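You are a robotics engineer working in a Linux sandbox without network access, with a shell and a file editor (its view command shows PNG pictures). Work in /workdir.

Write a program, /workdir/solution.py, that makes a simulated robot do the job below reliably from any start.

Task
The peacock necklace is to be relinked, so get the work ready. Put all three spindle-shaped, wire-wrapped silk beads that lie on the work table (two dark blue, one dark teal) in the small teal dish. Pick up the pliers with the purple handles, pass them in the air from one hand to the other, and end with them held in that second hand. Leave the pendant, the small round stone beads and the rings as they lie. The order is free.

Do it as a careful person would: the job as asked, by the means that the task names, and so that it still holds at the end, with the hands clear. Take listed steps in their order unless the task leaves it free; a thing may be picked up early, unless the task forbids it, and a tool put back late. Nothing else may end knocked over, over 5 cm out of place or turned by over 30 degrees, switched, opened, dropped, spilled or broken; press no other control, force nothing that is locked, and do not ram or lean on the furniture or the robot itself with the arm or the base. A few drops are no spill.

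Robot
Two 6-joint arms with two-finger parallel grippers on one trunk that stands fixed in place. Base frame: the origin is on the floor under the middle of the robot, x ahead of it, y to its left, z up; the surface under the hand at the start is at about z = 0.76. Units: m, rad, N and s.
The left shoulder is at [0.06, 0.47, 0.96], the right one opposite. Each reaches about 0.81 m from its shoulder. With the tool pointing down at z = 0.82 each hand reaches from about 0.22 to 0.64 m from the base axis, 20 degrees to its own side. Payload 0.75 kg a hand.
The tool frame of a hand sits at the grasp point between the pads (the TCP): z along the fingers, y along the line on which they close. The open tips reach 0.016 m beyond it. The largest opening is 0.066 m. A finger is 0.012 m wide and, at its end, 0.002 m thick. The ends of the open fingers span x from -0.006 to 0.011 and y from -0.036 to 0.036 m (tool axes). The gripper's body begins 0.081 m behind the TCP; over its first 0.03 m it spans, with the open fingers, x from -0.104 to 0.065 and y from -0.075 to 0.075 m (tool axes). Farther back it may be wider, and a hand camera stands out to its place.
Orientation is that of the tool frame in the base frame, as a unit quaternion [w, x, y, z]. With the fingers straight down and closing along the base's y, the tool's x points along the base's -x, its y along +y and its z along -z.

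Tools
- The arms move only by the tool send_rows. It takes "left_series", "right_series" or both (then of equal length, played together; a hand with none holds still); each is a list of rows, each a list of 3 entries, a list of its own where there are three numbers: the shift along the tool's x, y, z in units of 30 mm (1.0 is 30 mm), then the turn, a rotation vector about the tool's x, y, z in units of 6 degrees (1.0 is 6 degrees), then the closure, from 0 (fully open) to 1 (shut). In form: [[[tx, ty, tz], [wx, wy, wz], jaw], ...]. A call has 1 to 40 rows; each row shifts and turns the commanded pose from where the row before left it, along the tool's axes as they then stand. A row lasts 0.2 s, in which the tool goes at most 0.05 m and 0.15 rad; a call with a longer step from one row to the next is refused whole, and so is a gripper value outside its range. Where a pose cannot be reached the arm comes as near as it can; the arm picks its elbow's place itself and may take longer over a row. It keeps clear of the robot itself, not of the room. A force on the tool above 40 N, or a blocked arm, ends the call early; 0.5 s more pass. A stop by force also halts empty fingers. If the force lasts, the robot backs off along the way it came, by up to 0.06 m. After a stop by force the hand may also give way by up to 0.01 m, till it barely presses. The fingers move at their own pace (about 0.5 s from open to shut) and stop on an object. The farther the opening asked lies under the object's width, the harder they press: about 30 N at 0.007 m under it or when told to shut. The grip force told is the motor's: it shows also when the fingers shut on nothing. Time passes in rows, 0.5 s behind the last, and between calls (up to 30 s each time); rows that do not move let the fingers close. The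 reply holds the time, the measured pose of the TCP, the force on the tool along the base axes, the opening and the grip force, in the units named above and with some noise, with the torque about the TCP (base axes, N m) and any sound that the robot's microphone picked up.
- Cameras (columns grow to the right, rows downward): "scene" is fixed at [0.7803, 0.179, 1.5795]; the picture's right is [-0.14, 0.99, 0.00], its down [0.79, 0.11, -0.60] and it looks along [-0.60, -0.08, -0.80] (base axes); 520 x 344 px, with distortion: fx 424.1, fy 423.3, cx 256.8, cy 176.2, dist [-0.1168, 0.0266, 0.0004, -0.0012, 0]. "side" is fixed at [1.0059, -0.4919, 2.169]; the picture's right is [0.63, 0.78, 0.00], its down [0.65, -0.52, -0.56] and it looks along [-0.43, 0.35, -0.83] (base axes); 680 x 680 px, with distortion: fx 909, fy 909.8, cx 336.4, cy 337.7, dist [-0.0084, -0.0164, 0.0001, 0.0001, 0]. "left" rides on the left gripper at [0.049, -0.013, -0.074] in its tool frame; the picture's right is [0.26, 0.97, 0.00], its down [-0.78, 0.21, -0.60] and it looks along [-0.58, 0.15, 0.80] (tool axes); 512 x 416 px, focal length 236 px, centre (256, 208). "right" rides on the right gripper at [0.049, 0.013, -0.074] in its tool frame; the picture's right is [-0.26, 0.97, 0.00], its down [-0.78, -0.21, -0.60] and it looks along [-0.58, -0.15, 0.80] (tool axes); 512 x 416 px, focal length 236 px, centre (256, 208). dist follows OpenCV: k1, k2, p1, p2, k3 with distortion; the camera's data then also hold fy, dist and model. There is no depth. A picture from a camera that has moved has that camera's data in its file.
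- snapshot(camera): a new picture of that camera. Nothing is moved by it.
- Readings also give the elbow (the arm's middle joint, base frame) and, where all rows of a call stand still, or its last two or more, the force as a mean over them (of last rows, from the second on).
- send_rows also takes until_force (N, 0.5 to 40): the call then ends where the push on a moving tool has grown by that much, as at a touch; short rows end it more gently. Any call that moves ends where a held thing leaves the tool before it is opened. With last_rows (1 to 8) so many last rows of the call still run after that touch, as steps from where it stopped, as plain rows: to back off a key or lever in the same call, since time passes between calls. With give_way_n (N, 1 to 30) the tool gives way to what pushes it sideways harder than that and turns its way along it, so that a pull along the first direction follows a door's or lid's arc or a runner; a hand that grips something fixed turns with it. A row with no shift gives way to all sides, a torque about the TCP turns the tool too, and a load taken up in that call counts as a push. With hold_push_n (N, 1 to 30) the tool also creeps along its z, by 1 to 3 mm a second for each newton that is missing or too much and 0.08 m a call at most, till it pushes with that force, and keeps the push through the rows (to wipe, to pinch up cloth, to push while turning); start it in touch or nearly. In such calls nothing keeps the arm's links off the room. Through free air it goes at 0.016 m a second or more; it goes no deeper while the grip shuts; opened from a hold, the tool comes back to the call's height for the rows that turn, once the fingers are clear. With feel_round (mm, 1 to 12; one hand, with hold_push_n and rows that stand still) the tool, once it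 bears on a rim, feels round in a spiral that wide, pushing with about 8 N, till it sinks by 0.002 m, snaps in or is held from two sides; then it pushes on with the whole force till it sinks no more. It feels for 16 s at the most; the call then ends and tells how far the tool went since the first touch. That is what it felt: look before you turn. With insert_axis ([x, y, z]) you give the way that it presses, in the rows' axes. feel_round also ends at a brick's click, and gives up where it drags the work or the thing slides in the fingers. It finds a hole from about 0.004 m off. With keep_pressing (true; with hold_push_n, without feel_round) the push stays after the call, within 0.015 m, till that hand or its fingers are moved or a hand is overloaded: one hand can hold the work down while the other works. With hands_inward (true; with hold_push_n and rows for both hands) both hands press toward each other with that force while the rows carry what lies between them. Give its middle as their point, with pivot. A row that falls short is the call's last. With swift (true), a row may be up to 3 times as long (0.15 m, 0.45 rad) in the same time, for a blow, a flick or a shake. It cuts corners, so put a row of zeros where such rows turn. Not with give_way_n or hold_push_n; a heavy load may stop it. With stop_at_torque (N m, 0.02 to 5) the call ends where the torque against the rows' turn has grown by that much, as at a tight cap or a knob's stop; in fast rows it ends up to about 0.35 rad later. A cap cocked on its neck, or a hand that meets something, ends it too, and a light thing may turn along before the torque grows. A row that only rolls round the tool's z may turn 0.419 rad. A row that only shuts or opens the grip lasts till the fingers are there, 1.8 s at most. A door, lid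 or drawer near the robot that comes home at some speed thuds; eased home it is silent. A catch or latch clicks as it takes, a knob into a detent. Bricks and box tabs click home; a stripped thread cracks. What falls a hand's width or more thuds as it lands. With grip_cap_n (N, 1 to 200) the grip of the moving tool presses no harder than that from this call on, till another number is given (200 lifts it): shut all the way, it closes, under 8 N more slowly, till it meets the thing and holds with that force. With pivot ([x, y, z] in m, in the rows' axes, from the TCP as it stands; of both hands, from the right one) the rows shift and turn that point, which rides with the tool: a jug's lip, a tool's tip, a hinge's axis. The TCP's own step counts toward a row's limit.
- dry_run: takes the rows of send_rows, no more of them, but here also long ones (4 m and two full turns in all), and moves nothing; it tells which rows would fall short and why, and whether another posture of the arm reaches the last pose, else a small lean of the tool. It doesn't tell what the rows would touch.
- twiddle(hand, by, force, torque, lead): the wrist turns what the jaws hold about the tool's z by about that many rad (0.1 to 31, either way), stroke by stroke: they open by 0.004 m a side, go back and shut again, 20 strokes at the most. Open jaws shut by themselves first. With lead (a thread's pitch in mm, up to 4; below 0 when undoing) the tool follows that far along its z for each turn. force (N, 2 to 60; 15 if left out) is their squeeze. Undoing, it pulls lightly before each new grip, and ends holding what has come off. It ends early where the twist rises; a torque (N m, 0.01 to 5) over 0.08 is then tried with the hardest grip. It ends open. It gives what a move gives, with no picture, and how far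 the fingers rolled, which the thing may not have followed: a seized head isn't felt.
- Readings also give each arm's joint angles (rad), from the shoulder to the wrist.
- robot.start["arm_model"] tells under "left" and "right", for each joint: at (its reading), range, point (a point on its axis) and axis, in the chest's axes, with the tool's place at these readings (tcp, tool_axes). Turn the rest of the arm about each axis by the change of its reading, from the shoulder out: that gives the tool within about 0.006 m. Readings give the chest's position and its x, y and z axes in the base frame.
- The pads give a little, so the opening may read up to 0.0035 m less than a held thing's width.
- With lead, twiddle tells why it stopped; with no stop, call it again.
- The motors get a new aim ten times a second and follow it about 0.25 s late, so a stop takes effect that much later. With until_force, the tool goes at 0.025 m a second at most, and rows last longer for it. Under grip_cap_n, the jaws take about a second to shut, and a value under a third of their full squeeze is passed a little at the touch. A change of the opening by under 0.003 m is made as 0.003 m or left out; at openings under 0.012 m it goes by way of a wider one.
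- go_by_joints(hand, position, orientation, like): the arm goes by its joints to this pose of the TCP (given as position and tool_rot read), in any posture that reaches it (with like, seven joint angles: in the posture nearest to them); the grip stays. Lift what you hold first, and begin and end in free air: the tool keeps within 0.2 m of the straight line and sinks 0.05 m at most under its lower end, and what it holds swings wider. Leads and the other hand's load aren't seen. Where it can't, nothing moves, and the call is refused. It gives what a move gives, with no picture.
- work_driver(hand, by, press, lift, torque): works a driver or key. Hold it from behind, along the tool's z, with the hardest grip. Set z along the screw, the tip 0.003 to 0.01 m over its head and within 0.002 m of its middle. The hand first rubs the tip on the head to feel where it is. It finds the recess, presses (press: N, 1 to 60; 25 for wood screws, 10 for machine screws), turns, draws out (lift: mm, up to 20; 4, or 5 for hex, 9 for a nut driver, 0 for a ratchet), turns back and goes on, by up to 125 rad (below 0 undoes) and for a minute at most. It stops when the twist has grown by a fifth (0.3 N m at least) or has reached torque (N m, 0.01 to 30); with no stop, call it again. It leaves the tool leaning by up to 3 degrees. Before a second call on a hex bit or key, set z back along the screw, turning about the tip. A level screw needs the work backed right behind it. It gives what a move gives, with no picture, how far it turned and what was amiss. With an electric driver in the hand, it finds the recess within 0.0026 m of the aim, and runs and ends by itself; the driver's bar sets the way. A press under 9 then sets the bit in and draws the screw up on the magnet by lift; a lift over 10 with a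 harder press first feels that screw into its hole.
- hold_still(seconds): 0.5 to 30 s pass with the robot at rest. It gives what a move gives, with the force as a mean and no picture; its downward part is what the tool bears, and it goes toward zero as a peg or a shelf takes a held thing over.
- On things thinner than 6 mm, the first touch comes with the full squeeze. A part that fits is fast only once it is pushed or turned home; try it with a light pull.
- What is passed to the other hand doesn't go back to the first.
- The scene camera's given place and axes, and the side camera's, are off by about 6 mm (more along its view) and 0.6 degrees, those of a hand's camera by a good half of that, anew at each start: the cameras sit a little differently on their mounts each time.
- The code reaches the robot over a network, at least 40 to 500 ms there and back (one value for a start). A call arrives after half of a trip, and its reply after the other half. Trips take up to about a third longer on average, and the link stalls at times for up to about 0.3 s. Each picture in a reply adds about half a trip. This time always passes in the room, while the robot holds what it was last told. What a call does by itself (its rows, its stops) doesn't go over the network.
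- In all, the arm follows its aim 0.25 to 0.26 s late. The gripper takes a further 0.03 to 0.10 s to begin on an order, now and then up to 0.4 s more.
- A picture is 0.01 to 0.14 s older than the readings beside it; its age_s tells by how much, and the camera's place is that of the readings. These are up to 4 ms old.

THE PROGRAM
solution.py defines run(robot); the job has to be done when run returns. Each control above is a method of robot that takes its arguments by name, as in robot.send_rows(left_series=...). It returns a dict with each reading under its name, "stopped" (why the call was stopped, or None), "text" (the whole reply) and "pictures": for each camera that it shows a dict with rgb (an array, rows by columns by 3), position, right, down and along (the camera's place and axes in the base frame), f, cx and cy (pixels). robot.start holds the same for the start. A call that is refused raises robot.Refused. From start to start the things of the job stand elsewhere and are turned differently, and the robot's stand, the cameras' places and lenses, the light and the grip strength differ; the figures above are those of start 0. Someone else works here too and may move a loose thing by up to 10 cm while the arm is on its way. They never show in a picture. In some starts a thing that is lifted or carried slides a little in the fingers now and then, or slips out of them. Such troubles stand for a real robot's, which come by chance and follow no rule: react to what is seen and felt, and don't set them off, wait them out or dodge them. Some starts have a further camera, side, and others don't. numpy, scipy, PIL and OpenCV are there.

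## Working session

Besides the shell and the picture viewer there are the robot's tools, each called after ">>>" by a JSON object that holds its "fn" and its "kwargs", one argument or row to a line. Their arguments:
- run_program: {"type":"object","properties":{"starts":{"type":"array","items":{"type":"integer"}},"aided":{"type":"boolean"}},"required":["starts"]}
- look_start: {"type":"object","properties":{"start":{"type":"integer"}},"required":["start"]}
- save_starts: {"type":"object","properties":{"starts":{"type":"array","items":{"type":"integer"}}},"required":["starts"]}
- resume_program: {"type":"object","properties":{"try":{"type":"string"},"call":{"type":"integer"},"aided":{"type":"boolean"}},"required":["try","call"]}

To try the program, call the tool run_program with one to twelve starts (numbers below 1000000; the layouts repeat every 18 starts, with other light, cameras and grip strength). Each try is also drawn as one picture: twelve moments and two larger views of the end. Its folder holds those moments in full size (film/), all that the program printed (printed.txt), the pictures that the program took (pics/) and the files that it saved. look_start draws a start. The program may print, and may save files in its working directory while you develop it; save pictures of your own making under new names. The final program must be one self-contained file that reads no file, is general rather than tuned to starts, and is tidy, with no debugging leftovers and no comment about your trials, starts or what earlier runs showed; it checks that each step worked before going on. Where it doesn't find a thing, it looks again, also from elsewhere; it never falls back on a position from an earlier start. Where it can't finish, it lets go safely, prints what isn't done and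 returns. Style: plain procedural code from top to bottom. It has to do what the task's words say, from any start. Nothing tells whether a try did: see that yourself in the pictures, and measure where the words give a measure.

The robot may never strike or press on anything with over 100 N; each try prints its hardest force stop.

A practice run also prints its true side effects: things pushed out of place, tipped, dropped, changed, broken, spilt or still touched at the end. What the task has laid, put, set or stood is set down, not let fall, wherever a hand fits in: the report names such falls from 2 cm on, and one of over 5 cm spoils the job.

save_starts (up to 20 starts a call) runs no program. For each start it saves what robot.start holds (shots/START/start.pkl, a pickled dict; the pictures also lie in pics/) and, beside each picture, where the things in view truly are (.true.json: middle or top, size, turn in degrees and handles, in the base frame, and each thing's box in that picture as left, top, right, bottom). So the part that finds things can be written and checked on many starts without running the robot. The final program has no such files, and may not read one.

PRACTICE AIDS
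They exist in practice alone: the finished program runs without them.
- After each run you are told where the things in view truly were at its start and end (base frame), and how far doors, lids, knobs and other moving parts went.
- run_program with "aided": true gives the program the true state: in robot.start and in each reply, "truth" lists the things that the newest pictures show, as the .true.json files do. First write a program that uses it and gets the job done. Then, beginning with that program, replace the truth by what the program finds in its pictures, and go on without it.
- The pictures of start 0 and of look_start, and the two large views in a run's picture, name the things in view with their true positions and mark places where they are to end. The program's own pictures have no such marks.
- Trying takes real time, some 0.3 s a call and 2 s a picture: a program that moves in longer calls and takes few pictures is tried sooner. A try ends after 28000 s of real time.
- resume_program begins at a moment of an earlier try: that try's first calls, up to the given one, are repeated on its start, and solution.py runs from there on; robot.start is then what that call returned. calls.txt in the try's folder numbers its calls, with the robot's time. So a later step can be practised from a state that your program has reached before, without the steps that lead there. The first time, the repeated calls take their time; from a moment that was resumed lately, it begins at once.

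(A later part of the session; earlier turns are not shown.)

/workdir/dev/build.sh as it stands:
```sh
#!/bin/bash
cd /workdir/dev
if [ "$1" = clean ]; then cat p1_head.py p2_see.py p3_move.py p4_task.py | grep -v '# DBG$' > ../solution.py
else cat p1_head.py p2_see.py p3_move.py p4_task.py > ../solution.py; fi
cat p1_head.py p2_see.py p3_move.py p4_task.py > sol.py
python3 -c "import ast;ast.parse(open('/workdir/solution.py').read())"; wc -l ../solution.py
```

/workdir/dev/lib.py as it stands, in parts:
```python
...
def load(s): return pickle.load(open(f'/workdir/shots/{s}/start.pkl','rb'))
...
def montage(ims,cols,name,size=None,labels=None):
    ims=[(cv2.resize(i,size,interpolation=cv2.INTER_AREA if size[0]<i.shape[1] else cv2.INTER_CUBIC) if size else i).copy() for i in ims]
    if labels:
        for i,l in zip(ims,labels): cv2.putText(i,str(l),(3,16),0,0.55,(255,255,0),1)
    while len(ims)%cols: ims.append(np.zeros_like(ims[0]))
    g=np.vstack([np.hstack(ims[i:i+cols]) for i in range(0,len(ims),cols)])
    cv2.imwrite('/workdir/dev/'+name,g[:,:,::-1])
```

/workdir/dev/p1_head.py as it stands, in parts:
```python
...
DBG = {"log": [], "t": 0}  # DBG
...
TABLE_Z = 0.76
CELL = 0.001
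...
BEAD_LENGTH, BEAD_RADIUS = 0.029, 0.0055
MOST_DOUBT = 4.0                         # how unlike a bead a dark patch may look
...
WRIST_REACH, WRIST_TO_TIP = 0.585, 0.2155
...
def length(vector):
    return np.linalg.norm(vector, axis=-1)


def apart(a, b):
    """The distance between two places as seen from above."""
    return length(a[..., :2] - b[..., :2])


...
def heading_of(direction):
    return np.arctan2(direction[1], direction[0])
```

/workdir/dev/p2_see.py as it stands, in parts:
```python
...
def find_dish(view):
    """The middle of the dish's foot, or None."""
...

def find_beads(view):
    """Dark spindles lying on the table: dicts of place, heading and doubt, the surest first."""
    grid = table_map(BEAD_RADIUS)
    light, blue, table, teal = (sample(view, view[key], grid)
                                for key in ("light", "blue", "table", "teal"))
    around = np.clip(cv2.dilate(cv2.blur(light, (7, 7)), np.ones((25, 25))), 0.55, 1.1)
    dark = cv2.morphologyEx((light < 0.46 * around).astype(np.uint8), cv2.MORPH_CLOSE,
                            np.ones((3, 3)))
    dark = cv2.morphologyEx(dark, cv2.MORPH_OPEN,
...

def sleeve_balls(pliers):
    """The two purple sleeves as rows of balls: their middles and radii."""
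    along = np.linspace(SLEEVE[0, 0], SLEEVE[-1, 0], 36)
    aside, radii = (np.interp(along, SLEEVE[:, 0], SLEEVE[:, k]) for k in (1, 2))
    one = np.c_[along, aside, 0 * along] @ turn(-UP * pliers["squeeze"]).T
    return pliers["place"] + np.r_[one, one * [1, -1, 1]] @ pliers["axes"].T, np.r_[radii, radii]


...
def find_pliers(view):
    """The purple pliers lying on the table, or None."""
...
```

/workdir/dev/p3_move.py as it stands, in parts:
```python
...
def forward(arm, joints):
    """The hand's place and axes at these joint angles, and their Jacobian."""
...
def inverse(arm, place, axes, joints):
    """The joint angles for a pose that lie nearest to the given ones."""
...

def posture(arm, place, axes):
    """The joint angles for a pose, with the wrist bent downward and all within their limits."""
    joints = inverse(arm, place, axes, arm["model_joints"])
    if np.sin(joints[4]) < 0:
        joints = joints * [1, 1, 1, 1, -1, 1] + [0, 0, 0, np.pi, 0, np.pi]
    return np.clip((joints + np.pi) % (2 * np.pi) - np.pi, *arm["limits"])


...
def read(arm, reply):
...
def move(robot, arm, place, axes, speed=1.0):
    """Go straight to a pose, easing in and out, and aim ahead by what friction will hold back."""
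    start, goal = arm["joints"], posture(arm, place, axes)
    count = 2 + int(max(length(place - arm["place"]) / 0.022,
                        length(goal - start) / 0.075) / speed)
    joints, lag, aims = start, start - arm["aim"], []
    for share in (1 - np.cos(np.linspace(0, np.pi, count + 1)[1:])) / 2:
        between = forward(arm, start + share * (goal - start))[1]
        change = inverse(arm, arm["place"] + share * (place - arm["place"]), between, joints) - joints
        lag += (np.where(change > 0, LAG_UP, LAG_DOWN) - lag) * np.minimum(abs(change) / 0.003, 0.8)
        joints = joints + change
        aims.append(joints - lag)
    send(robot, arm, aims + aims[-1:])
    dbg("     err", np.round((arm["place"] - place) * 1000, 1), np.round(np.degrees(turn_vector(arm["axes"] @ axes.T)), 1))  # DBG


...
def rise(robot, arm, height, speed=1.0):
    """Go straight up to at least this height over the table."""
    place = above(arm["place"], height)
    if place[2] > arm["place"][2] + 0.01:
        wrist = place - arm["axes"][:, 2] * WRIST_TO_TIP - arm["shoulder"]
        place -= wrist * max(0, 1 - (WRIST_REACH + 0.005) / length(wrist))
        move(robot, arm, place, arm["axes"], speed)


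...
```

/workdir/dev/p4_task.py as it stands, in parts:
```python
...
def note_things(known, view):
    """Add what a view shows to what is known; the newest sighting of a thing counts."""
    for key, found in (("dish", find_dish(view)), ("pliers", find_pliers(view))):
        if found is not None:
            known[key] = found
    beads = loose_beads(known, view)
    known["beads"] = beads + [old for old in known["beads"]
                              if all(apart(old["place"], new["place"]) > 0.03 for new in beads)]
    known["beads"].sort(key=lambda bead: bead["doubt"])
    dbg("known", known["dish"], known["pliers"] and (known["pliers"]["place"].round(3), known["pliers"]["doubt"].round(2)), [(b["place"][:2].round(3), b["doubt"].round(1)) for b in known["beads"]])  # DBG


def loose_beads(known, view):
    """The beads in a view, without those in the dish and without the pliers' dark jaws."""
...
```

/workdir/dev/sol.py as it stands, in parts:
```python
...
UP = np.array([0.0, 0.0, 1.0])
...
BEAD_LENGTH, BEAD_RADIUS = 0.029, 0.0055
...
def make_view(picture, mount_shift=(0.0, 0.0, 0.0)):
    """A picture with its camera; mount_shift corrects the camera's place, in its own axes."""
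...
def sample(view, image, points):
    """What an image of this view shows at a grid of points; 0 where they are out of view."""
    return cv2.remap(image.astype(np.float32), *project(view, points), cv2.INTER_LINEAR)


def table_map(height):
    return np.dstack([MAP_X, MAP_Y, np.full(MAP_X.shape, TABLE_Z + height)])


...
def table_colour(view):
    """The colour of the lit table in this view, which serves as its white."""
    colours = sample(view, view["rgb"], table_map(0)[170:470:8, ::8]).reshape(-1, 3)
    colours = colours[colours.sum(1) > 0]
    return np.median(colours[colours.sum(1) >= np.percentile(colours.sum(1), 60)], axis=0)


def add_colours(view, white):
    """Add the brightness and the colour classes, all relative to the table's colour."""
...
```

```bash
cd /workdir/runs/005_start1; cut -c1-230 debug.txt | head -50; echo ...; cut -c1-260 debug.txt | tail -50
```

```text
0 known [0.5152 0.0526 0.76  ] (array([0.412, 0.297, 0.766]), 0.09) [(array([0.373, 0.159]), 1.0), (array([ 0.391, -0.164]), 1.1), (array([0.356, 0.075]), 1.7)]
0 known [0.5223 0.0601 0.76  ] (array([0.413, 0.31 , 0.772]), 0.2) [(array([ 0.396, -0.157]), 1.0), (array([0.377, 0.171]), 1.4), (array([0.359, 0.085]), 1.5)]
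0 == bead [ 0.3965 -0.1573  0.7655] right
7   #1 left 18 [0.3293 0.4213 1.0023] lag [-7 13 -6  7  3 -6] F [12.7, -2.6, 5.9] w 0.0659 0.0659 0.0
7      err [-0.7  1.3  2.3] [-0.5 -0.5  0.1]
14   #2 right 30 [ 0.3965 -0.1576  0.8489] lag [ 1 -9 -9  3  5  2] F [-4.3, -4.7, 1.9] w 0.0659 0.0659 0.0
14      err [ 0.1 -0.3 -1.1] [ 0.   0.2 -0. ]
14 look 2
14 known [0.4902 0.0442 0.76  ] (array([0.371, 0.31 , 0.743]), 0.14) [(array([0.377, 0.171]), 1.4), (array([0.359, 0.085]), 1.5), (array([ 0.395, -0.168]), 1.9), (array([0.338, 0.053]), 2.0)]
14 bead [ 0.3954 -0.1684  0.7655] 101.0884 1.9159 [30.9976 14.776   0.9788  1.      0.1428  0.0212  0.2015]
18   #3 right 6 [ 0.3963 -0.168   0.7928] lag [  1 -10 -14   5   9   0] F [3.1, 4.7, 6.6] w 0.0659 0.0659 0.0
18      err [0.8 0.4 0.8] [0.1 0.1 0. ]
18 look 3
18 known [0.4854 0.0361 0.76  ] (array([0.367, 0.315, 0.744]), 0.14) [(array([0.377, 0.171]), 1.4), (array([0.359, 0.085]), 1.5), (array([0.338, 0.047]), 2.1)]
18 SETBACK no bead lies where one was expected
21   #4 right 3 [ 0.3963 -0.168   0.7928] lag [  1 -10 -14   5   9   0] F [3.4, 4.0, 7.0] w 0.0659 0.0659 0.1
23   #5 right 6 [ 0.396  -0.1695  0.8775] lag [-2 32  4  7  5 -6] F [-1.3, 0.1, -9.9] w 0.0659 0.0659 0.1
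23      err [-0.2 -1.5 -2.5] [-0.3  0.5  0.1]
24   #6 right 3 [ 0.396  -0.1695  0.8775] lag [-2 32  4  7  5 -6] F [-2.0, -0.7, -11.0] w 0.0659 0.0659 0.0
24 look 4
24 known [0.4898 0.0444 0.76  ] (array([0.37 , 0.306, 0.744]), 0.13) [(array([ 0.393, -0.169]), 0.8), (array([0.377, 0.171]), 1.4), (array([0.359, 0.085]), 1.5), (array([0.336, 0.054]), 1.7)]
24 == bead [ 0.3929 -0.1687  0.7655] right
27   #7 right 4 [ 0.3931 -0.1685  0.8499] lag [ -4 -11  -9   5   3  -9] F [4.6, 3.3, 5.6] w 0.0659 0.0659 0.1
27      err [ 0.2  0.2 -0.1] [0.2 0.  0.1]
27 look 5
27 known [0.4887 0.0432 0.76  ] (array([0.37 , 0.307, 0.744]), 0.15) [(array([ 0.393, -0.167]), 0.8), (array([0.377, 0.171]), 1.4), (array([0.359, 0.085]), 1.5), (array([0.336, 0.052]), 1.8)]
27 bead [ 0.3929 -0.1671  0.7655] 95.3052 0.7598 [31.0581 11.5421  0.9914  1.      0.14    0.0449  0.2714]
30   #8 right 5 [ 0.3937 -0.165   0.7934] lag [ -2 -11 -14   6   5 -10] F [3.1, 3.0, 6.2] w 0.0659 0.0659 0.0
30      err [0.8 2.1 1.4] [ 0.3 -0.1  0.3]
30 look 6
30 known [0.4844 0.0371 0.76  ] (array([0.368, 0.314, 0.745]), 0.16) [(array([0.377, 0.171]), 1.4), (array([0.359, 0.085]), 1.5), (array([0.337, 0.048]), 2.0)]
30 SETBACK no bead lies where one was expected
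33   #9 right 3 [ 0.3935 -0.1652  0.793 ] lag [ -2 -11 -12   6   3 -10] F [4.6, 2.8, 6.7] w 0.0659 0.0659 0.2
35   #10 right 6 [ 0.3927 -0.1646  0.8777] lag [-1 35 -1  9  7 -9] F [-1.9, -1.1, -9.5] w 0.0659 0.0659 0.2
35      err [-0.9  0.6 -2.3] [-0.3  0.6  0. ]
36   #11 right 3 [ 0.3927 -0.1646  0.8777] lag [-1 35 -1  9  7 -9] F [-1.5, -0.1, -10.8] w 0.0659 0.0659 0.0
36 look 7
36 known [0.4906 0.0452 0.76  ] (array([0.37 , 0.307, 0.743]), 0.13) [(array([ 0.393, -0.168]), 0.6), (array([0.377, 0.171]), 1.4), (array([0.359, 0.085]), 1.5), (array([0.337, 0.054]), 2.1)]
36 == bead [ 0.3935 -0.1681  0.7655] right
39   #12 right 4 [ 0.3937 -0.1681  0.8511] lag [  0 -14  -8   7   3  -6] F [2.7, 3.6, 7.1] w 0.0659 0.0659 0.1
39      err [0.2 0.  1.1] [0.3 0.  0.3]
39 look 8
39 known [0.4887 0.0433 0.76  ] (array([0.368, 0.319, 0.739]), 0.14) [(array([ 0.393, -0.168]), 0.7), (array([0.377, 0.171]), 1.4), (array([0.359, 0.085]), 1.5), (array([0.336, 0.052]), 2.2)]
39 bead [ 0.3932 -0.168   0.7655] 97.1794 0.7131 [30.0374 11.9599  0.9852  1.      0.1441  0.05    0.2597]
42   #13 right 5 [ 0.3933 -0.1672  0.7924] lag [ -2 -12  -9   5   2  -4] F [4.0, 2.0, 6.3] w 0.0659 0.0659 0.0
42      err [0.1 0.8 0.4] [ 0.2 -0.1  0.4]
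42 look 9
42 known [0.4846 0.0369 0.76  ] (array([0.368, 0.314, 0.744]), 0.15) [(array([0.377, 0.171]), 1.4), (array([0.359, 0.085]), 1.5), (array([0.337, 0.048]), 2.1)]
42 SETBACK no bead lies where one was expected
45   #14 right 3 [ 0.3932 -0.1672  0.7922] lag [ -2 -12  -8   5   1  -4] F [0.2, -0.7, 4.9] w 0.0659 0.0659 0.0
...
226 known [0.4898 0.0449 0.76  ] (array([0.369, 0.311, 0.741]), 0.13) [(array([ 0.393, -0.168]), 0.6), (array([0.377, 0.171]), 1.4), (array([0.359, 0.085]), 1.5), (array([0.337, 0.054]), 2.0)]
226 == bead [ 0.3929 -0.168   0.7655] right
229   #87 right 4 [ 0.3926 -0.1671  0.8512] lag [ -3 -11 -13   7  10  -8] F [4.2, 2.8, 7.3] w 0.0659 0.0659 0.1
229      err [-0.3  0.8  1.2] [0.2 0.2 0.1]
229 look 53
229 known [0.4886 0.0433 0.76  ] (array([0.368, 0.316, 0.741]), 0.14) [(array([ 0.393, -0.168]), 1.2), (array([0.377, 0.171]), 1.4), (array([0.359, 0.085]), 1.5), (array([0.336, 0.052]), 1.6)]
229 bead [ 0.3933 -0.1684  0.7655] 97.7227 1.1613 [31.9824 11.9747  0.9838  1.      0.1248  0.0286  0.2545]
232   #88 right 5 [ 0.393  -0.1674  0.7937] lag [ -1 -14 -11   8   8  -4] F [3.2, 4.4, 5.7] w 0.0659 0.0659 0.1
232      err [-0.3  1.   1.7] [0.2 0.1 0.3]
232 look 54
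232 known [0.4848 0.037  0.76  ] (array([0.367, 0.313, 0.745]), 0.16) [(array([0.377, 0.171]), 1.4), (array([0.359, 0.085]), 1.5), (array([0.337, 0.048]), 2.1)]
232 SETBACK no bead lies where one was expected
235   #89 right 3 [ 0.393  -0.1674  0.7937] lag [ -1 -14 -11   8   8  -4] F [3.3, 4.0, 5.9] w 0.0659 0.0659 0.1
237   #90 right 6 [ 0.393  -0.1689  0.8784] lag [-3 30  4  6  4 -7] F [-2.0, -0.9, -10.6] w 0.0659 0.0659 0.0
237      err [ 0.  -1.5 -1.6] [-0.3  0.3  0.1]
238   #91 right 3 [ 0.393  -0.1689  0.8784] lag [-3 30  4  6  4 -7] F [-1.1, -0.4, -9.9] w 0.0659 0.0659 0.1
238 look 55
238 known [0.4898 0.044  0.76  ] (array([0.37 , 0.309, 0.742]), 0.12) [(array([ 0.393, -0.169]), 0.5), (array([0.377, 0.171]), 1.4), (array([0.359, 0.085]), 1.5), (array([0.336, 0.053]), 1.7)]
244   #92 right 21 [ 0.33   -0.4203  1.0009] lag [-10  20  -7  19  -3 -21] F [13.6, 4.2, 2.8] w 0.0659 0.0659 0.1
244      err [-0.  -0.3  0.9] [ 0.9 -0.1  0.1]
244 known [0.5153 0.0525 0.76  ] (array([0.412, 0.298, 0.765]), 0.1) [(array([0.373, 0.159]), 1.1), (array([0.356, 0.075]), 1.7), (array([ 0.392, -0.164]), 1.8)]
244 known [0.5221 0.0602 0.76  ] (array([0.413, 0.31 , 0.772]), 0.2) [(array([ 0.396, -0.157]), 0.7), (array([0.377, 0.171]), 1.4), (array([0.36 , 0.085]), 1.6)]
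244 == pliers left [ 0.434 -0.099  0.76 ]
250   #93 left 12 [0.3535 0.3217 0.8699] lag [ -4 -11   6   5   6  -8] F [-11.5, 7.0, 1.5] w 0.0659 0.0659 0.0
250      err [-0.6 -0.1 -0.1] [-0.1  0.1 -0.1]
250 look 58
250 pliers [0.4139 0.2997 0.7681] 0.1595 [ 0.987   1.      1.      0.1595 -0.0118  0.1189  0.9246 -0.2625 -0.6068 -0.4548  0.6344]
253   #94 left 7 [0.3815 0.3073 0.7961] lag [ -6 -11   6   7   2  -5] F [-11.3, 7.3, 2.7] w 0.0659 0.0659 0.1
253      err [ 0.7 -0.1  0.1] [-0.2 -0.1 -0.2]
253 look 59
253 pliers [0.4125 0.2992 0.7703] 0.2262 [ 1.      0.7778  0.9444  0.0873  0.1361  0.0673  1.9046 -0.3126 -0.7879 -0.0082  1.072 ]
255   #95 left 3 [0.3799 0.3056 0.782 ] lag [ -2 -11 -13   5   9  -9] F [4.6, -1.5, 5.6] w 0.0601 0.0659 0.0
255      err [ 0.4 -1.3  1. ] [-0.1  0.  -0.3]
256   #96 left 5 [0.3789 0.306  0.7686] lag [  1 -11 -12   8  11  -6] F [3.8, -2.0, 6.9] w 0.0601 0.0659 0.1
256      err [-0.5 -0.9  0.6] [-0.1  0.2  0.1]
257   #97 left 2 [0.379  0.3056 0.7652] lag [  2  -9 -11   7   6  -4] F [4.3, -0.5, 5.8] w 0.0601 0.0659 0.0
258   #98 left 2 [0.3786 0.3063 0.7626] lag [  1 -11  -8   7   5  -5] F [3.6, -2.3, 6.5] w 0.0601 0.0659 0.1
259   #99 left 2 [0.3787 0.3063 0.7604] lag [  1 -12  -7   6   3  -4] F [4.9, -2.5, 10.1] w 0.0601 0.0659 0.3
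260   #100 left 2 [0.379  0.3063 0.7603] lag [  2 -19  -6   5   8   1] F [3.5, -2.1, 14.0] w 0.0605 0.0659 0.7
261   #101 left 2 [0.3791 0.3062 0.7602] lag [  2 -25  -7   5  15   1] F [1.9, -1.6, 20.0] w 0.0605 0.0659 0.9
262   #102 left 2 [0.379  0.3063 0.7603] lag [  2 -13  -6   5   1   1] F [2.4, -1.3, 12.6] w 0.0605 0.0659 0.7
264   #103 left 3 [0.3799 0.3093 0.7602] lag [ -5 -12  -7   0   4   2] F [6.7, -0.4, 8.3] w 0.0342 0.0659 24.1
264 felt 0.0002 width 0.0342 off [-0.0001 -0.0024 -0.012 ]
266   #104 left 9 [0.3792 0.3073 0.8008] lag [-1 21  9  3 -5  0] F [-1.2, 0.7, -9.2] w 0.0338 0.0659 22.3
266      err [-0.6 -2.   0.8] [-0.3 -0.2 -0.2]
266 look 60
266 held [-0.0322 -0.0043 -0.0143] [-2.2435 -2.7641  4.1568] 9.784 0.3453 [ 0.9503  0.8611  0.75    0.1508  0.162   0.0213 -0.5457 -0.7831 -0.1608  0.7255  0.4482]
274   #105 left 34 [ 0.4333 -0.0367  0.8145] lag [-3 -1  2 -6  8  4] F [-19.5, 28.1, -0.4] w 0.0338 0.0659 22.4
274      err [-0.7  2.3 -5.5] [ 0.8  0.3 -0. ]
274 SETBACK the left hand cannot reach [ 0.433 -0.051  0.842]
```

View /workdir/runs/005_start1/film.png

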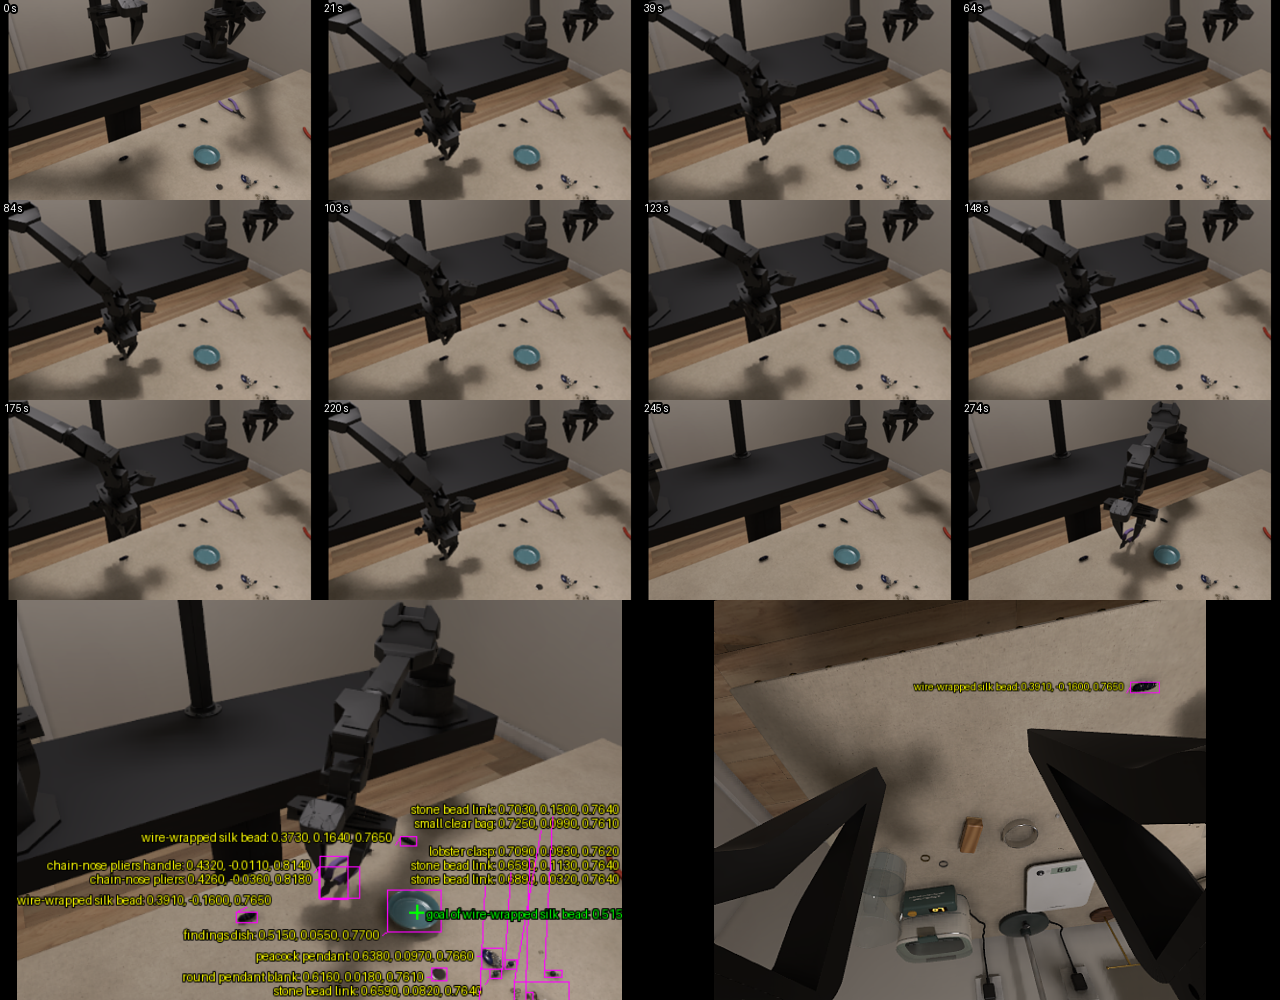

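```bash
cd /workdir/dev; cat lib.py | head -60; cat > show.py <<'E'
import sys,pickle,glob,numpy as np
from lib import montage
def runlog(r):
    d=sorted(glob.glob(f'/workdir/runs/{r}*'))[0]
    return pickle.load(open(d+'/log.pkl','rb'))
if __name__=='__main__':
    ims=[];lab=[]
    for a in sys.argv[1:]:
        r,ids=a.split(':'); L=runlog(r)['log']
        for i in ids.split(','):
            e=L[int(i)]; ims.append(np.asarray(e['picture']['rgb'],np.uint8)); lab.append(f"{r}:{i} {e['cam']} {e['by']}")
    montage(ims,min(3,len(ims)),'m.png',(512,416),lab)
E
python3 show.py 005:2,3,6,58,59,60
```

```text
import pickle,json,glob,numpy as np,cv2
from scipy.spatial.transform import Rotation as Rot
from scipy.optimize import least_squares
np.set_printoptions(precision=4,suppress=True,linewidth=170)
def camR(p): 
    R=np.array([p['right'],p['down'],p['along']],float).T
    u,_,v=np.linalg.svd(R); return u@v
def proj(p,X,R=None,t=None):
    R=camR(p) if R is None else R; t=np.array(p['position']) if t is None else t
    c=(np.atleast_2d(X)-t)@R
    x=c[:,0]/c[:,2]; y=c[:,1]/c[:,2]
    if p.get('dist') is not None:
        k1,k2,p1,p2,k3=p['dist']; r2=x*x+y*y; g=1+k1*r2+k2*r2**2+k3*r2**3
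        x,y=x*g+2*p1*x*y+p2*(r2+2*x*x), y*g+p1*(r2+2*y*y)+2*p2*x*y
    return np.c_[p['f']*x+p['cx'],p.get('fy',p['f'])*y+p['cy']]
def pose(r,h):
    q=r[h+'_tool_rot']; return np.array(r[h+'_position']), Rot.from_quat([q[1],q[2],q[3],q[0]]).as_matrix()
def load(s): return pickle.load(open(f'/workdir/shots/{s}/start.pkl','rb'))
def things(s,cam): return json.load(open(f'/workdir/shots/{s}/pics/000_{cam}.true.json'))['things']
def allthings(s):
    th={}
    for f in glob.glob(f'/workdir/shots/{s}/pics/*.true.json'):
        for t in json.load(open(f))['things']: th[(t['name'],tuple(t['centre']))]=t
    return list(th.values())
def snaps(run):
    L=pickle.load(open(f'/workdir/runs/{run}/log.pkl','rb'))
    return L['start'],[l for l in L['log'] if l[0]=='snap']
def montage(ims,cols,name,size=None,labels=None):
    ims=[(cv2.resize(i,size,interpolation=cv2.INTER_AREA if size[0]<i.shape[1] else cv2.INTER_CUBIC) if size else i).copy() for i in ims]
    if labels:
        for i,l in zip(ims,labels): cv2.putText(i,str(l),(3,16),0,0.55,(255,255,0),1)
    while len(ims)%cols: ims.append(np.zeros_like(ims[0]))
    g=np.vstack([np.hstack(ims[i:i+cols]) for i in range(0,len(ims),cols)])
    cv2.imwrite('/workdir/dev/'+name,g[:,:,::-1])
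```

View /workdir/dev/m.png

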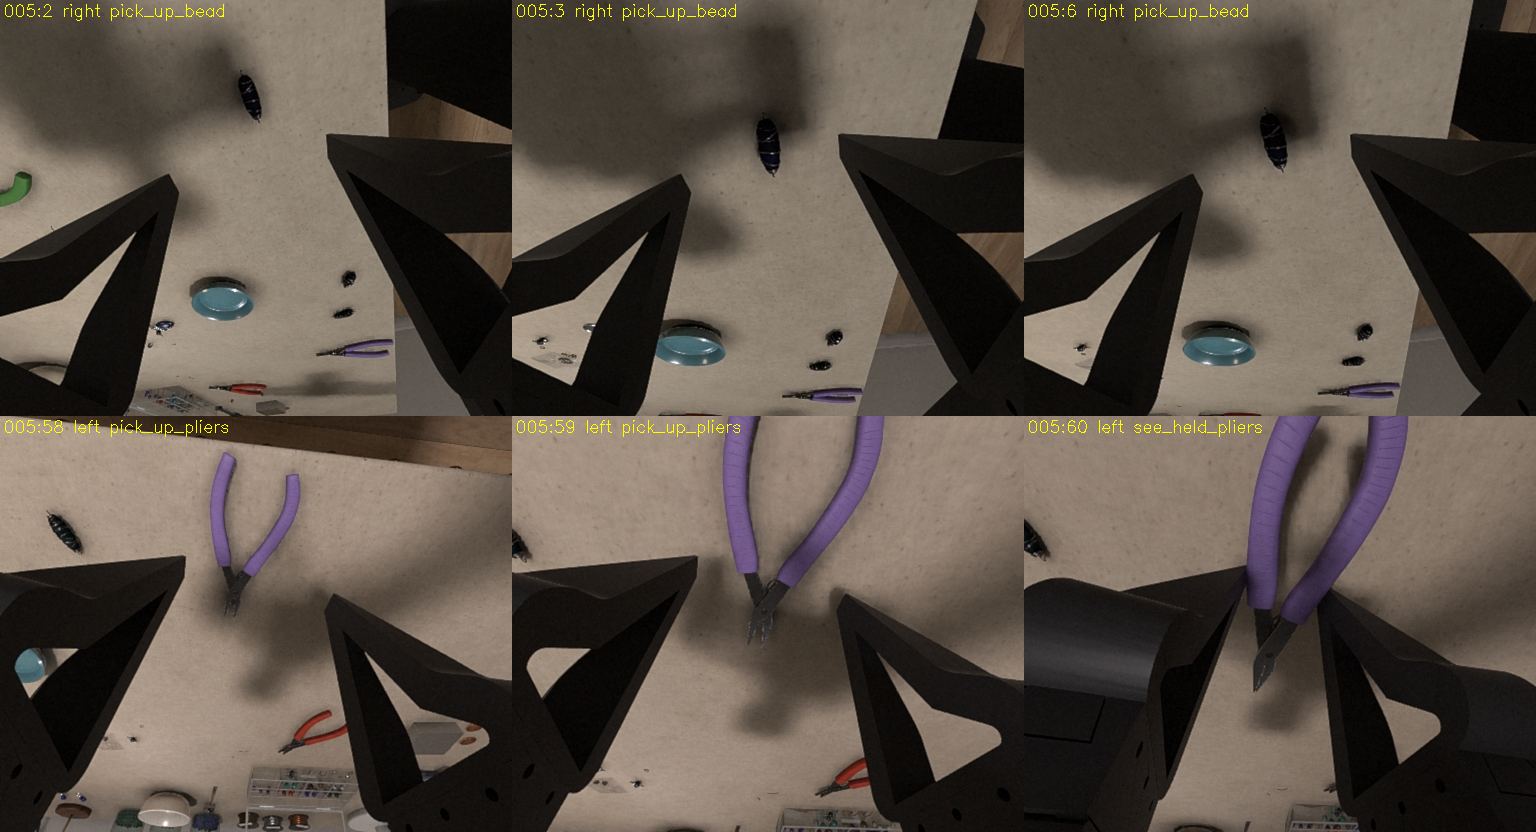

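```bash
cd /workdir/dev; cat > t_close.py <<'E'
import sys,numpy as np,cv2
from show import runlog
from lib import montage
import sol
from sol import *
def getview(e):
    if 'arm' in e:
        v=make_view(e['picture'],e['arm']['mount_shift']); v['place']-=UP*e['arm']['height_error']; return add_colours(v,e['arm']['white'])
    v=make_view(e['picture']); return add_colours(v,table_colour(v))
if __name__=='__main__':
    L=runlog('005')['log']; ims=[]
    for i in (2,3,6):
        v=getview(L[i]); print(L[i]['arm']['white'],L[i]['arm']['mount_shift'])
        light=sample(v,v['light'],table_map(BEAD_RADIUS))
        around = np.clip(cv2.dilate(cv2.blur(light, (7, 7)), np.ones((25, 25))), 0.55, 1.1)
        r=(light/around)[200:290,310:400]
        print(np.round(r[43,20:65],2))
        ims.append(cv2.applyColorMap(np.clip(r*400,0,255).astype(np.uint8),cv2.COLORMAP_JET)[:,:,::-1])
    montage(ims,3,'m.png',(400,400))
E
python3 t_close.py
```

```text
[132.5994 121.2492 106.7003] [0.0028 0.0012 0.002 ]
[0.73 0.71 0.7  0.69 0.69 0.66 0.61 0.58 0.54 0.39 0.08 0.02 0.02 0.12 0.17 0.06 0.17 0.36 0.32 0.34 0.14 0.05 0.05 0.05 0.09 0.36 0.34 0.11 0.08 0.07 0.06 0.06 0.1
 0.13 0.06 0.11 0.28 0.34 0.37 0.57 0.63 0.8  0.91 0.92 0.91]
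[132.5994 121.2492 106.7003] [0.0028 0.0012 0.002 ]
[0.72 0.69 0.68 0.64 0.62 0.53 0.45 0.39 0.29 0.33 0.21 0.01 0.02 0.02 0.01 0.04 0.12 0.03 0.04 0.1  0.53 0.28 0.17 0.07 0.07 0.08 0.07 0.1  0.22 0.1  0.1  0.12 0.1
 0.1  0.16 0.24 0.12 0.08 0.17 0.32 0.58 0.89 0.95 0.95 0.94]
[132.5994 121.2492 106.7003] [0.0028 0.0012 0.002 ]
[0.76 0.75 0.73 0.75 0.72 0.69 0.63 0.59 0.55 0.41 0.31 0.09 0.03 0.03 0.02 0.02 0.05 0.03 0.02 0.04 0.18 0.14 0.18 0.04 0.04 0.05 0.05 0.06 0.18 0.11 0.07 0.07 0.07
 0.06 0.09 0.18 0.11 0.07 0.11 0.3  0.47 0.85 0.98 0.96 0.94]
```

View /workdir/dev/m.png

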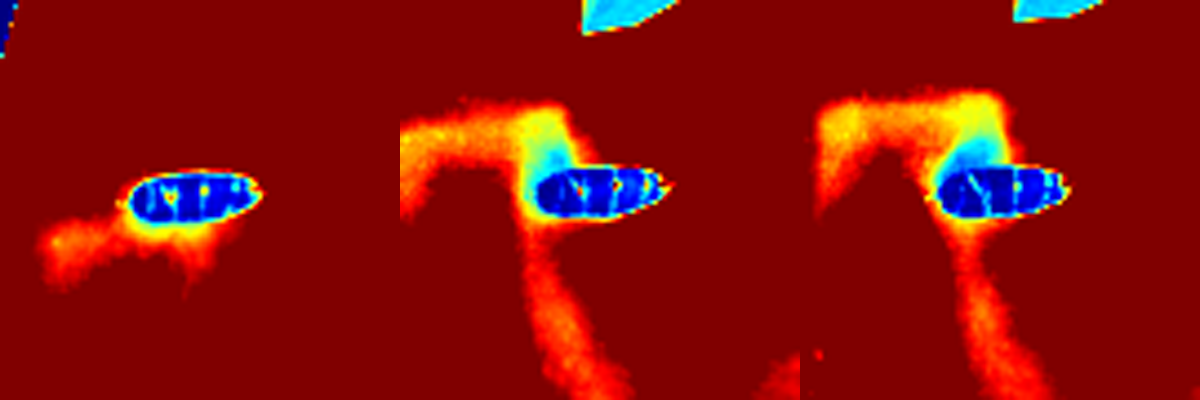

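```bash
cd /workdir/dev; python3 - <<'E'
import re
p=open('p2_see.py').read()
a=p.index('def find_beads'); b=p.index('def sleeve_balls')
p=p[:a]+'''def dark_patches(shade):
    """The bead-sized dark patches of a table map, cut at several levels to part them from shadows."""
    disc = cv2.getStructuringElement(cv2.MORPH_ELLIPSE, (5, 5))
    shade = cv2.morphologyEx(cv2.morphologyEx(shade, cv2.MORPH_OPEN, np.ones((3, 3))),
                             cv2.MORPH_CLOSE, disc)
    patches = []
    for level in (0.46, 0.35, 0.26, 0.18):
        labels = ndimage.label(shade < level)[0]
        for number, box in enumerate(ndimage.find_objects(labels), 1):
            box = tuple(slice(max(side.start - 8, 0), side.stop + 8) for side in box)
            if 110 < np.sum(labels[box] == number) < 750:
                patches.append((box, labels[box] == number))
    return patches


def find_beads(view):
    """Dark spindles lying on the table: dicts of place, heading and doubt, the surest first."""
    grid = table_map(BEAD_RADIUS)
    light, blue, table, teal = (sample(view, view[key], grid)
                                for key in ("light", "blue", "table", "teal"))
    shade = light / np.clip(cv2.dilate(cv2.blur(light, (7, 7)), np.ones((25, 25))), 0.55, 1.1)
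    found = []
    for box, patch in dark_patches(shade):
        points = grid[box][patch]
        place = points.mean(axis=0)
        spread = np.cov(points[:, :2].T)
        fill = patch.sum() * CELL ** 2 / (4 * np.pi * np.sqrt(np.linalg.det(spread)))
        # Seen at a slant, the bead's height stretches its picture away from the camera.
        slant = (place - view["place"])[:2] / (view["place"][2] - place[2])
        sizes, directions = np.linalg.eigh(spread - np.outer(slant, slant) * BEAD_RADIUS ** 2 / 4)
        across, along = 4 * np.sqrt(np.maximum(sizes, 0))
        gap = ndimage.distance_transform_edt(~patch)
        bare = (table[box] + teal[box])[(gap > 3) & (gap < 8)].mean()
        doubt = length([(along - BEAD_LENGTH) / 0.003, (across - 2 * BEAD_RADIUS) / 0.0022,
                        (1 - fill) / 0.04, (1 - bare) / 0.2,
                        max(np.median(shade[box][patch]) - 0.24, 0) / 0.06,
                        max(blue[box][patch].mean() - 0.045, 0) / 0.02])
        found.append({"place": place, "heading": heading_of(directions[:, 1]), "doubt": doubt})
        found[-1]["f"] = np.array([along * 1000, across * 1000, fill, bare, np.median(shade[box][patch]), blue[box][patch].mean(), length(slant)])  # DBG
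    beads = []
    for bead in sorted(found, key=lambda bead: bead["doubt"]):
        if bead["doubt"] < MOST_DOUBT and all(apart(bead["place"], other["place"]) > 0.01
                                              for other in beads):
            beads.append(bead)
    return beads


'''+p[b:]
open('p2_see.py','w').write(p)
p=open('p3_move.py').read()
p=p.replace('''def posture(arm''','''def within_reach(arm, place, axes):
    """The place nearest to this one that the hand can take with these axes."""
    wrist = place - axes[:, 2] * WRIST_TO_TIP - arm["shoulder"]
    return place - wrist * max(0, 1 - (WRIST_REACH + 0.008) / length(wrist))


def posture(arm''')
p=p.replace('''    start, goal = arm["joints"], posture(arm, place, axes)
''','''    place = within_reach(arm, place, axes)
    start, goal = arm["joints"], posture(arm, place, axes)
''')
p=p.replace('''        between = forward(arm, start + share * (goal - start))[1]
        change = inverse(arm, arm["place"] + share * (place - arm["place"]), between, joints) - joints
''','''        next_axes = forward(arm, start + share * (goal - start))[1]
        next_place = within_reach(arm, arm["place"] + share * (place - arm["place"]), next_axes)
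        change = inverse(arm, next_place, next_axes, joints) - joints
''')
p=p.replace('''        wrist = place - arm["axes"][:, 2] * WRIST_TO_TIP - arm["shoulder"]
        place -= wrist * max(0, 1 - (WRIST_REACH + 0.005) / length(wrist))
        move(robot, arm, place, arm["axes"], speed)''','''        move(robot, arm, place, arm["axes"], speed)''')
open('p3_move.py','w').write(p)
p=open('p4_task.py').read()
p=p.replace('''    """Add what a view shows to what is known; the newest sighting of a thing counts."""
    for key, found in (("dish", find_dish(view)), ("pliers", find_pliers(view))):
        if found is not None:
            known[key] = found
    beads = loose_beads(known, view)
''','''    """Add what a view shows from well above to what is known; the newest sighting counts."""
    def steep(place):
        return apart(place, view["place"]) < 1.3 * (view["place"][2] - TABLE_Z)

    dish, pliers = find_dish(view), find_pliers(view)
    if dish is not None and steep(dish):
        known["dish"] = dish
    if pliers is not None and steep(pliers["place"]):
        known["pliers"] = pliers
    beads = [bead for bead in loose_beads(known, view) if steep(bead["place"])]
''')
open('p4_task.py','w').write(p)
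E
./build.sh; cat t_bead.py; python3 t_bead.py | tail -30; python3 - <<'E'
import sys; sys.path.insert(0,'/workdir/dev')
from t_close import *
L=runlog('005')['log']
for i in (2,3,4,5,6,9):
    print(i,[(b['place'][:2].round(4),np.degrees(b['heading']).round(),b['doubt'].round(1),b['f'].round(2)) for b in find_beads(getview(L[i]))][:1])
a=L[2]['arm']; print(a['joint_points'], a['joint_axes'], a['model_joints'])
E
```

```text
892 ../solution.py
from lib import *
import os,time,sys
src=open('p1_head.py').read()+open('p2_see.py').read()
for a in sys.argv[1:]:
    x,y=a.split('=>'); assert x in src; src=src.replace(x,y)
G={}; exec(src,G); G['LIMIT']=8; G['MOST_DOUBT']=8; globals().update({k:v for k,v in G.items() if not k.startswith('__')})
TP={};FP=[];miss=[]
for s in sorted(map(int,os.listdir('../shots'))):
    d=load(s); T=allthings(s); B=[t for t in T if 'silk' in t['name']]
    for cam,p in d['pictures'].items():
        v=make_view(p); add_colours(v,table_colour(v)); k='hand' if cam in('left','right') else cam
        got=set()
        for b in find_beads(v):
            dd=[apart(b['place'],np.array(t['centre'])) for t in B]; i=np.argmin(dd)
            if dd[i]<(0.045 if k=='hand' else 0.03) and i not in got:
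                got.add(i); TP.setdefault(k,[]).append(np.r_[b['doubt'],b['f'],dd[i]*1000,abs((np.degrees(b['heading'])-B[i]['yaw']+90)%180-90)])
            else:
                n=min(T,key=lambda t:apart(b['place'],np.array(t['centre'])))
                FP.append((b['doubt'],s,cam,b['place'][:2].round(3),n['name'][:14] if apart(b['place'],np.array(n['centre']))<0.08 else '-',b['f'].round(2)))
        if k!='hand' and len(got)<3: miss.append((s,cam,[B[i]['centre'][:2] for i in range(3) if i not in got]))
for k,a in TP.items(): print(k,len(a)); print(np.percentile(a,[2,50,98],axis=0).round(2))
print(miss,len(FP))
for f in sorted(FP,key=lambda f:f[0])[:8]: print(round(f[0],1),*f[1:])
scene 114
[[ 0.26 20.57  7.4   0.98  0.74  0.14 -0.01  0.35  2.59  0.02]
 [ 0.87 27.73 10.65  0.99  1.    0.24  0.01  0.76  9.48  1.51]
 [ 3.96 30.73 13.28  1.    1.    0.32  0.03  1.24 18.83 11.32]]
hand 160
[[ 0.19 17.97  8.17  0.89  0.58  0.14 -0.01  0.11  2.49  0.11]
 [ 0.86 28.02 10.98  0.99  1.    0.23  0.03  0.49 16.22  2.06]
 [ 5.83 31.64 13.04  1.    1.    0.33  0.05  0.96 35.19 55.4 ]]
side 114
[[ 0.23 24.38  9.2   0.96  0.85  0.12  0.    0.38  1.56  0.15]
 [ 0.71 28.64 11.6   0.99  1.    0.19  0.03  0.76  7.63  1.56]
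 [ 2.05 30.98 13.93  1.    1.    0.25  0.06  1.42 14.01  6.31]]
[] 898
1.2 9 left [0.344 0.009] wire-wrapped s [25.44 10.75  0.99  1.    0.22  0.02  0.39]
2.5 0 side [ 0.613 -0.387] leather polish [29.83 13.32  0.97  0.61  0.3  -0.06  0.29]
2.6 113 side [0.709 0.203] - [24.59 10.9   0.91  0.97  0.11 -0.01  1.28]
2.8 108 right [ 0.492 -0.021] findings dish [25.51  8.05  0.92  0.85  0.25  0.01  0.73]
2.8 3 left [0.577 0.507] - [29.52 12.22  0.95  0.53  0.17 -0.    1.42]
2.8 3 side [0.404 0.009] findings dish [30.09  6.98  0.92  0.95  0.3  -0.03  0.52]
2.9 107 right [ 0.654 -0.513] - [26.99 10.9   0.94  0.54  0.16 -0.01  1.49]
2.9 111 left [0.363 0.212] chain-nose pli [29.63  5.85  0.96  0.79  0.29  0.02  0.41]
2 [(array([ 0.3942, -0.1677]), np.float64(96.0), np.float64(0.5), array([27.86, 11.38,  0.99,  1.  ,  0.08,  0.03,  0.2 ]))]
3 [(array([ 0.3927, -0.1664]), np.float64(94.0), np.float64(0.8), array([28.23, 11.16,  0.99,  0.85,  0.08,  0.04,  0.4 ]))]
4 [(array([ 0.3929, -0.1687]), np.float64(98.0), np.float64(0.8), array([29.36, 12.59,  0.99,  1.  ,  0.16,  0.05,  0.23]))]
5 [(array([ 0.3929, -0.167 ]), np.float64(95.0), np.float64(0.3), array([29.24, 11.27,  0.99,  1.  ,  0.13,  0.05,  0.27]))]
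6 [(array([ 0.3922, -0.1666]), np.float64(90.0), np.float64(1.3), array([27.9 , 12.35,  0.97,  0.82,  0.06,  0.02,  0.38]))]
9 [(array([ 0.3925, -0.166 ]), np.float64(94.0), np.float64(0.7), array([28.78, 11.03,  0.99,  0.87,  0.07,  0.03,  0.4 ]))]
[[ 0.0599 -0.47    0.912 ]
 [ 0.0599 -0.47    0.96  ]
 [ 0.1296 -0.3474  1.2314]
 [ 0.2275 -0.1753  1.2601]
 [ 0.2765 -0.0894  1.2745]
 [ 0.2756 -0.0907  1.1698]] [[ 0.      0.      1.    ]
 [-0.8692  0.4945  0.    ]
 [-0.8692  0.4945  0.    ]
 [ 0.4893  0.8602  0.1438]
 [-0.8693  0.4944  0.0008]
 [-0.0081 -0.0125 -0.9999]] [1.0538 0.2833 1.1432 0.0009 1.73   1.0549]
```

>>> {"fn": "run_program", "kwargs": {
  "starts": [1]
}}

```text
start 1: the program ran to its end; ended at 250 s after 129 calls; force stops 0; side effects: none; picture: runs/006_start1/film.png
truly, at the start (base frame, m): wire-wrapped silk bead middle [0.391, -0.16, 0.765], turned 89.0 degrees; findings dish middle [0.515, 0.055, 0.77], turned 12.0 degrees; wire-wrapped silk bead middle [0.355, 0.08, 0.765], turned -118.0 degrees; wire-wrapped silk bead middle [0.373, 0.164, 0.765], turned 20.0 degrees; chain-nose pliers middle [0.375, 0.297, 0.764], turned 6.0 degrees; chain-nose pliers handle middle [0.363, 0.332, 0.764], turned to -0.0 degrees (shut 17.0, open 0.0); peacock pendant middle [0.638, 0.097, 0.766], turned -90.0 degrees; stone bead link middle [0.659, 0.113, 0.764], turned 90.0 degrees; round pendant blank middle [0.616, 0.018, 0.761], turned -90.0 degrees; stone bead link middle [0.659, 0.082, 0.764], turned -90.0 degrees; stone bead link middle [0.703, 0.15, 0.764], turned 45.0 degrees
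truly, at the end (base frame, m): wire-wrapped silk bead middle [0.502, 0.045, 0.772], turned 37.0 degrees; findings dish middle [0.513, 0.054, 0.77], turned 13.0 degrees; wire-wrapped silk bead middle [0.521, 0.063, 0.772], turned 140.0 degrees; wire-wrapped silk bead middle [0.518, 0.046, 0.776], turned -46.0 degrees; chain-nose pliers middle [0.421, -0.093, 0.917], turned 11.0 degrees; chain-nose pliers handle middle [0.439, -0.093, 0.899], turned to 16.5 degrees (shut 17.0, open 0.0); round pendant blank middle [0.616, 0.018, 0.761], turned -90.0 degrees; peacock pendant middle [0.638, 0.097, 0.766], turned -90.0 degrees; stone bead link middle [0.689, 0.032, 0.764], turned 174.0 degrees; stone bead link middle [0.659, 0.082, 0.764], turned -90.0 degrees; silver bangle middle [0.64, -0.33, 0.769], turned -90.0 degrees; stone bead link middle [0.659, 0.113, 0.764], turned 90.0 degrees; lobster clasp middle [0.709, 0.093, 0.762], turned -32.0 degrees; small clear bag middle [0.725, 0.099, 0.761]; leather polishing block middle [0.62, -0.43, 0.772], turned -20.0 degrees; stone bead link middle [0.703, 0.15, 0.764], turned 45.0 degrees
truly, parts that move: chain-nose pliers handle turns from 17 (shut) to 0 (open) degrees: -0 at the start, -0 to 16.5 on the way, 16.5 at the end; flat-nose pliers handle turns from 17 (shut) to 0 (open) degrees: -0 at the start, -0 to -0 on the way, -0 at the end; round-nose pliers handle turns from 17 (shut) to 0 (open) degrees: -0 at the start, -0 to -0 on the way, -0 at the end; kitchen scale tare button slides from 0 (shut) to 2 (open) mm: -0 at the start, -0 to -0 on the way, -0 at the end
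Done: the beads are in the dish and the second hand holds the pliers.
```

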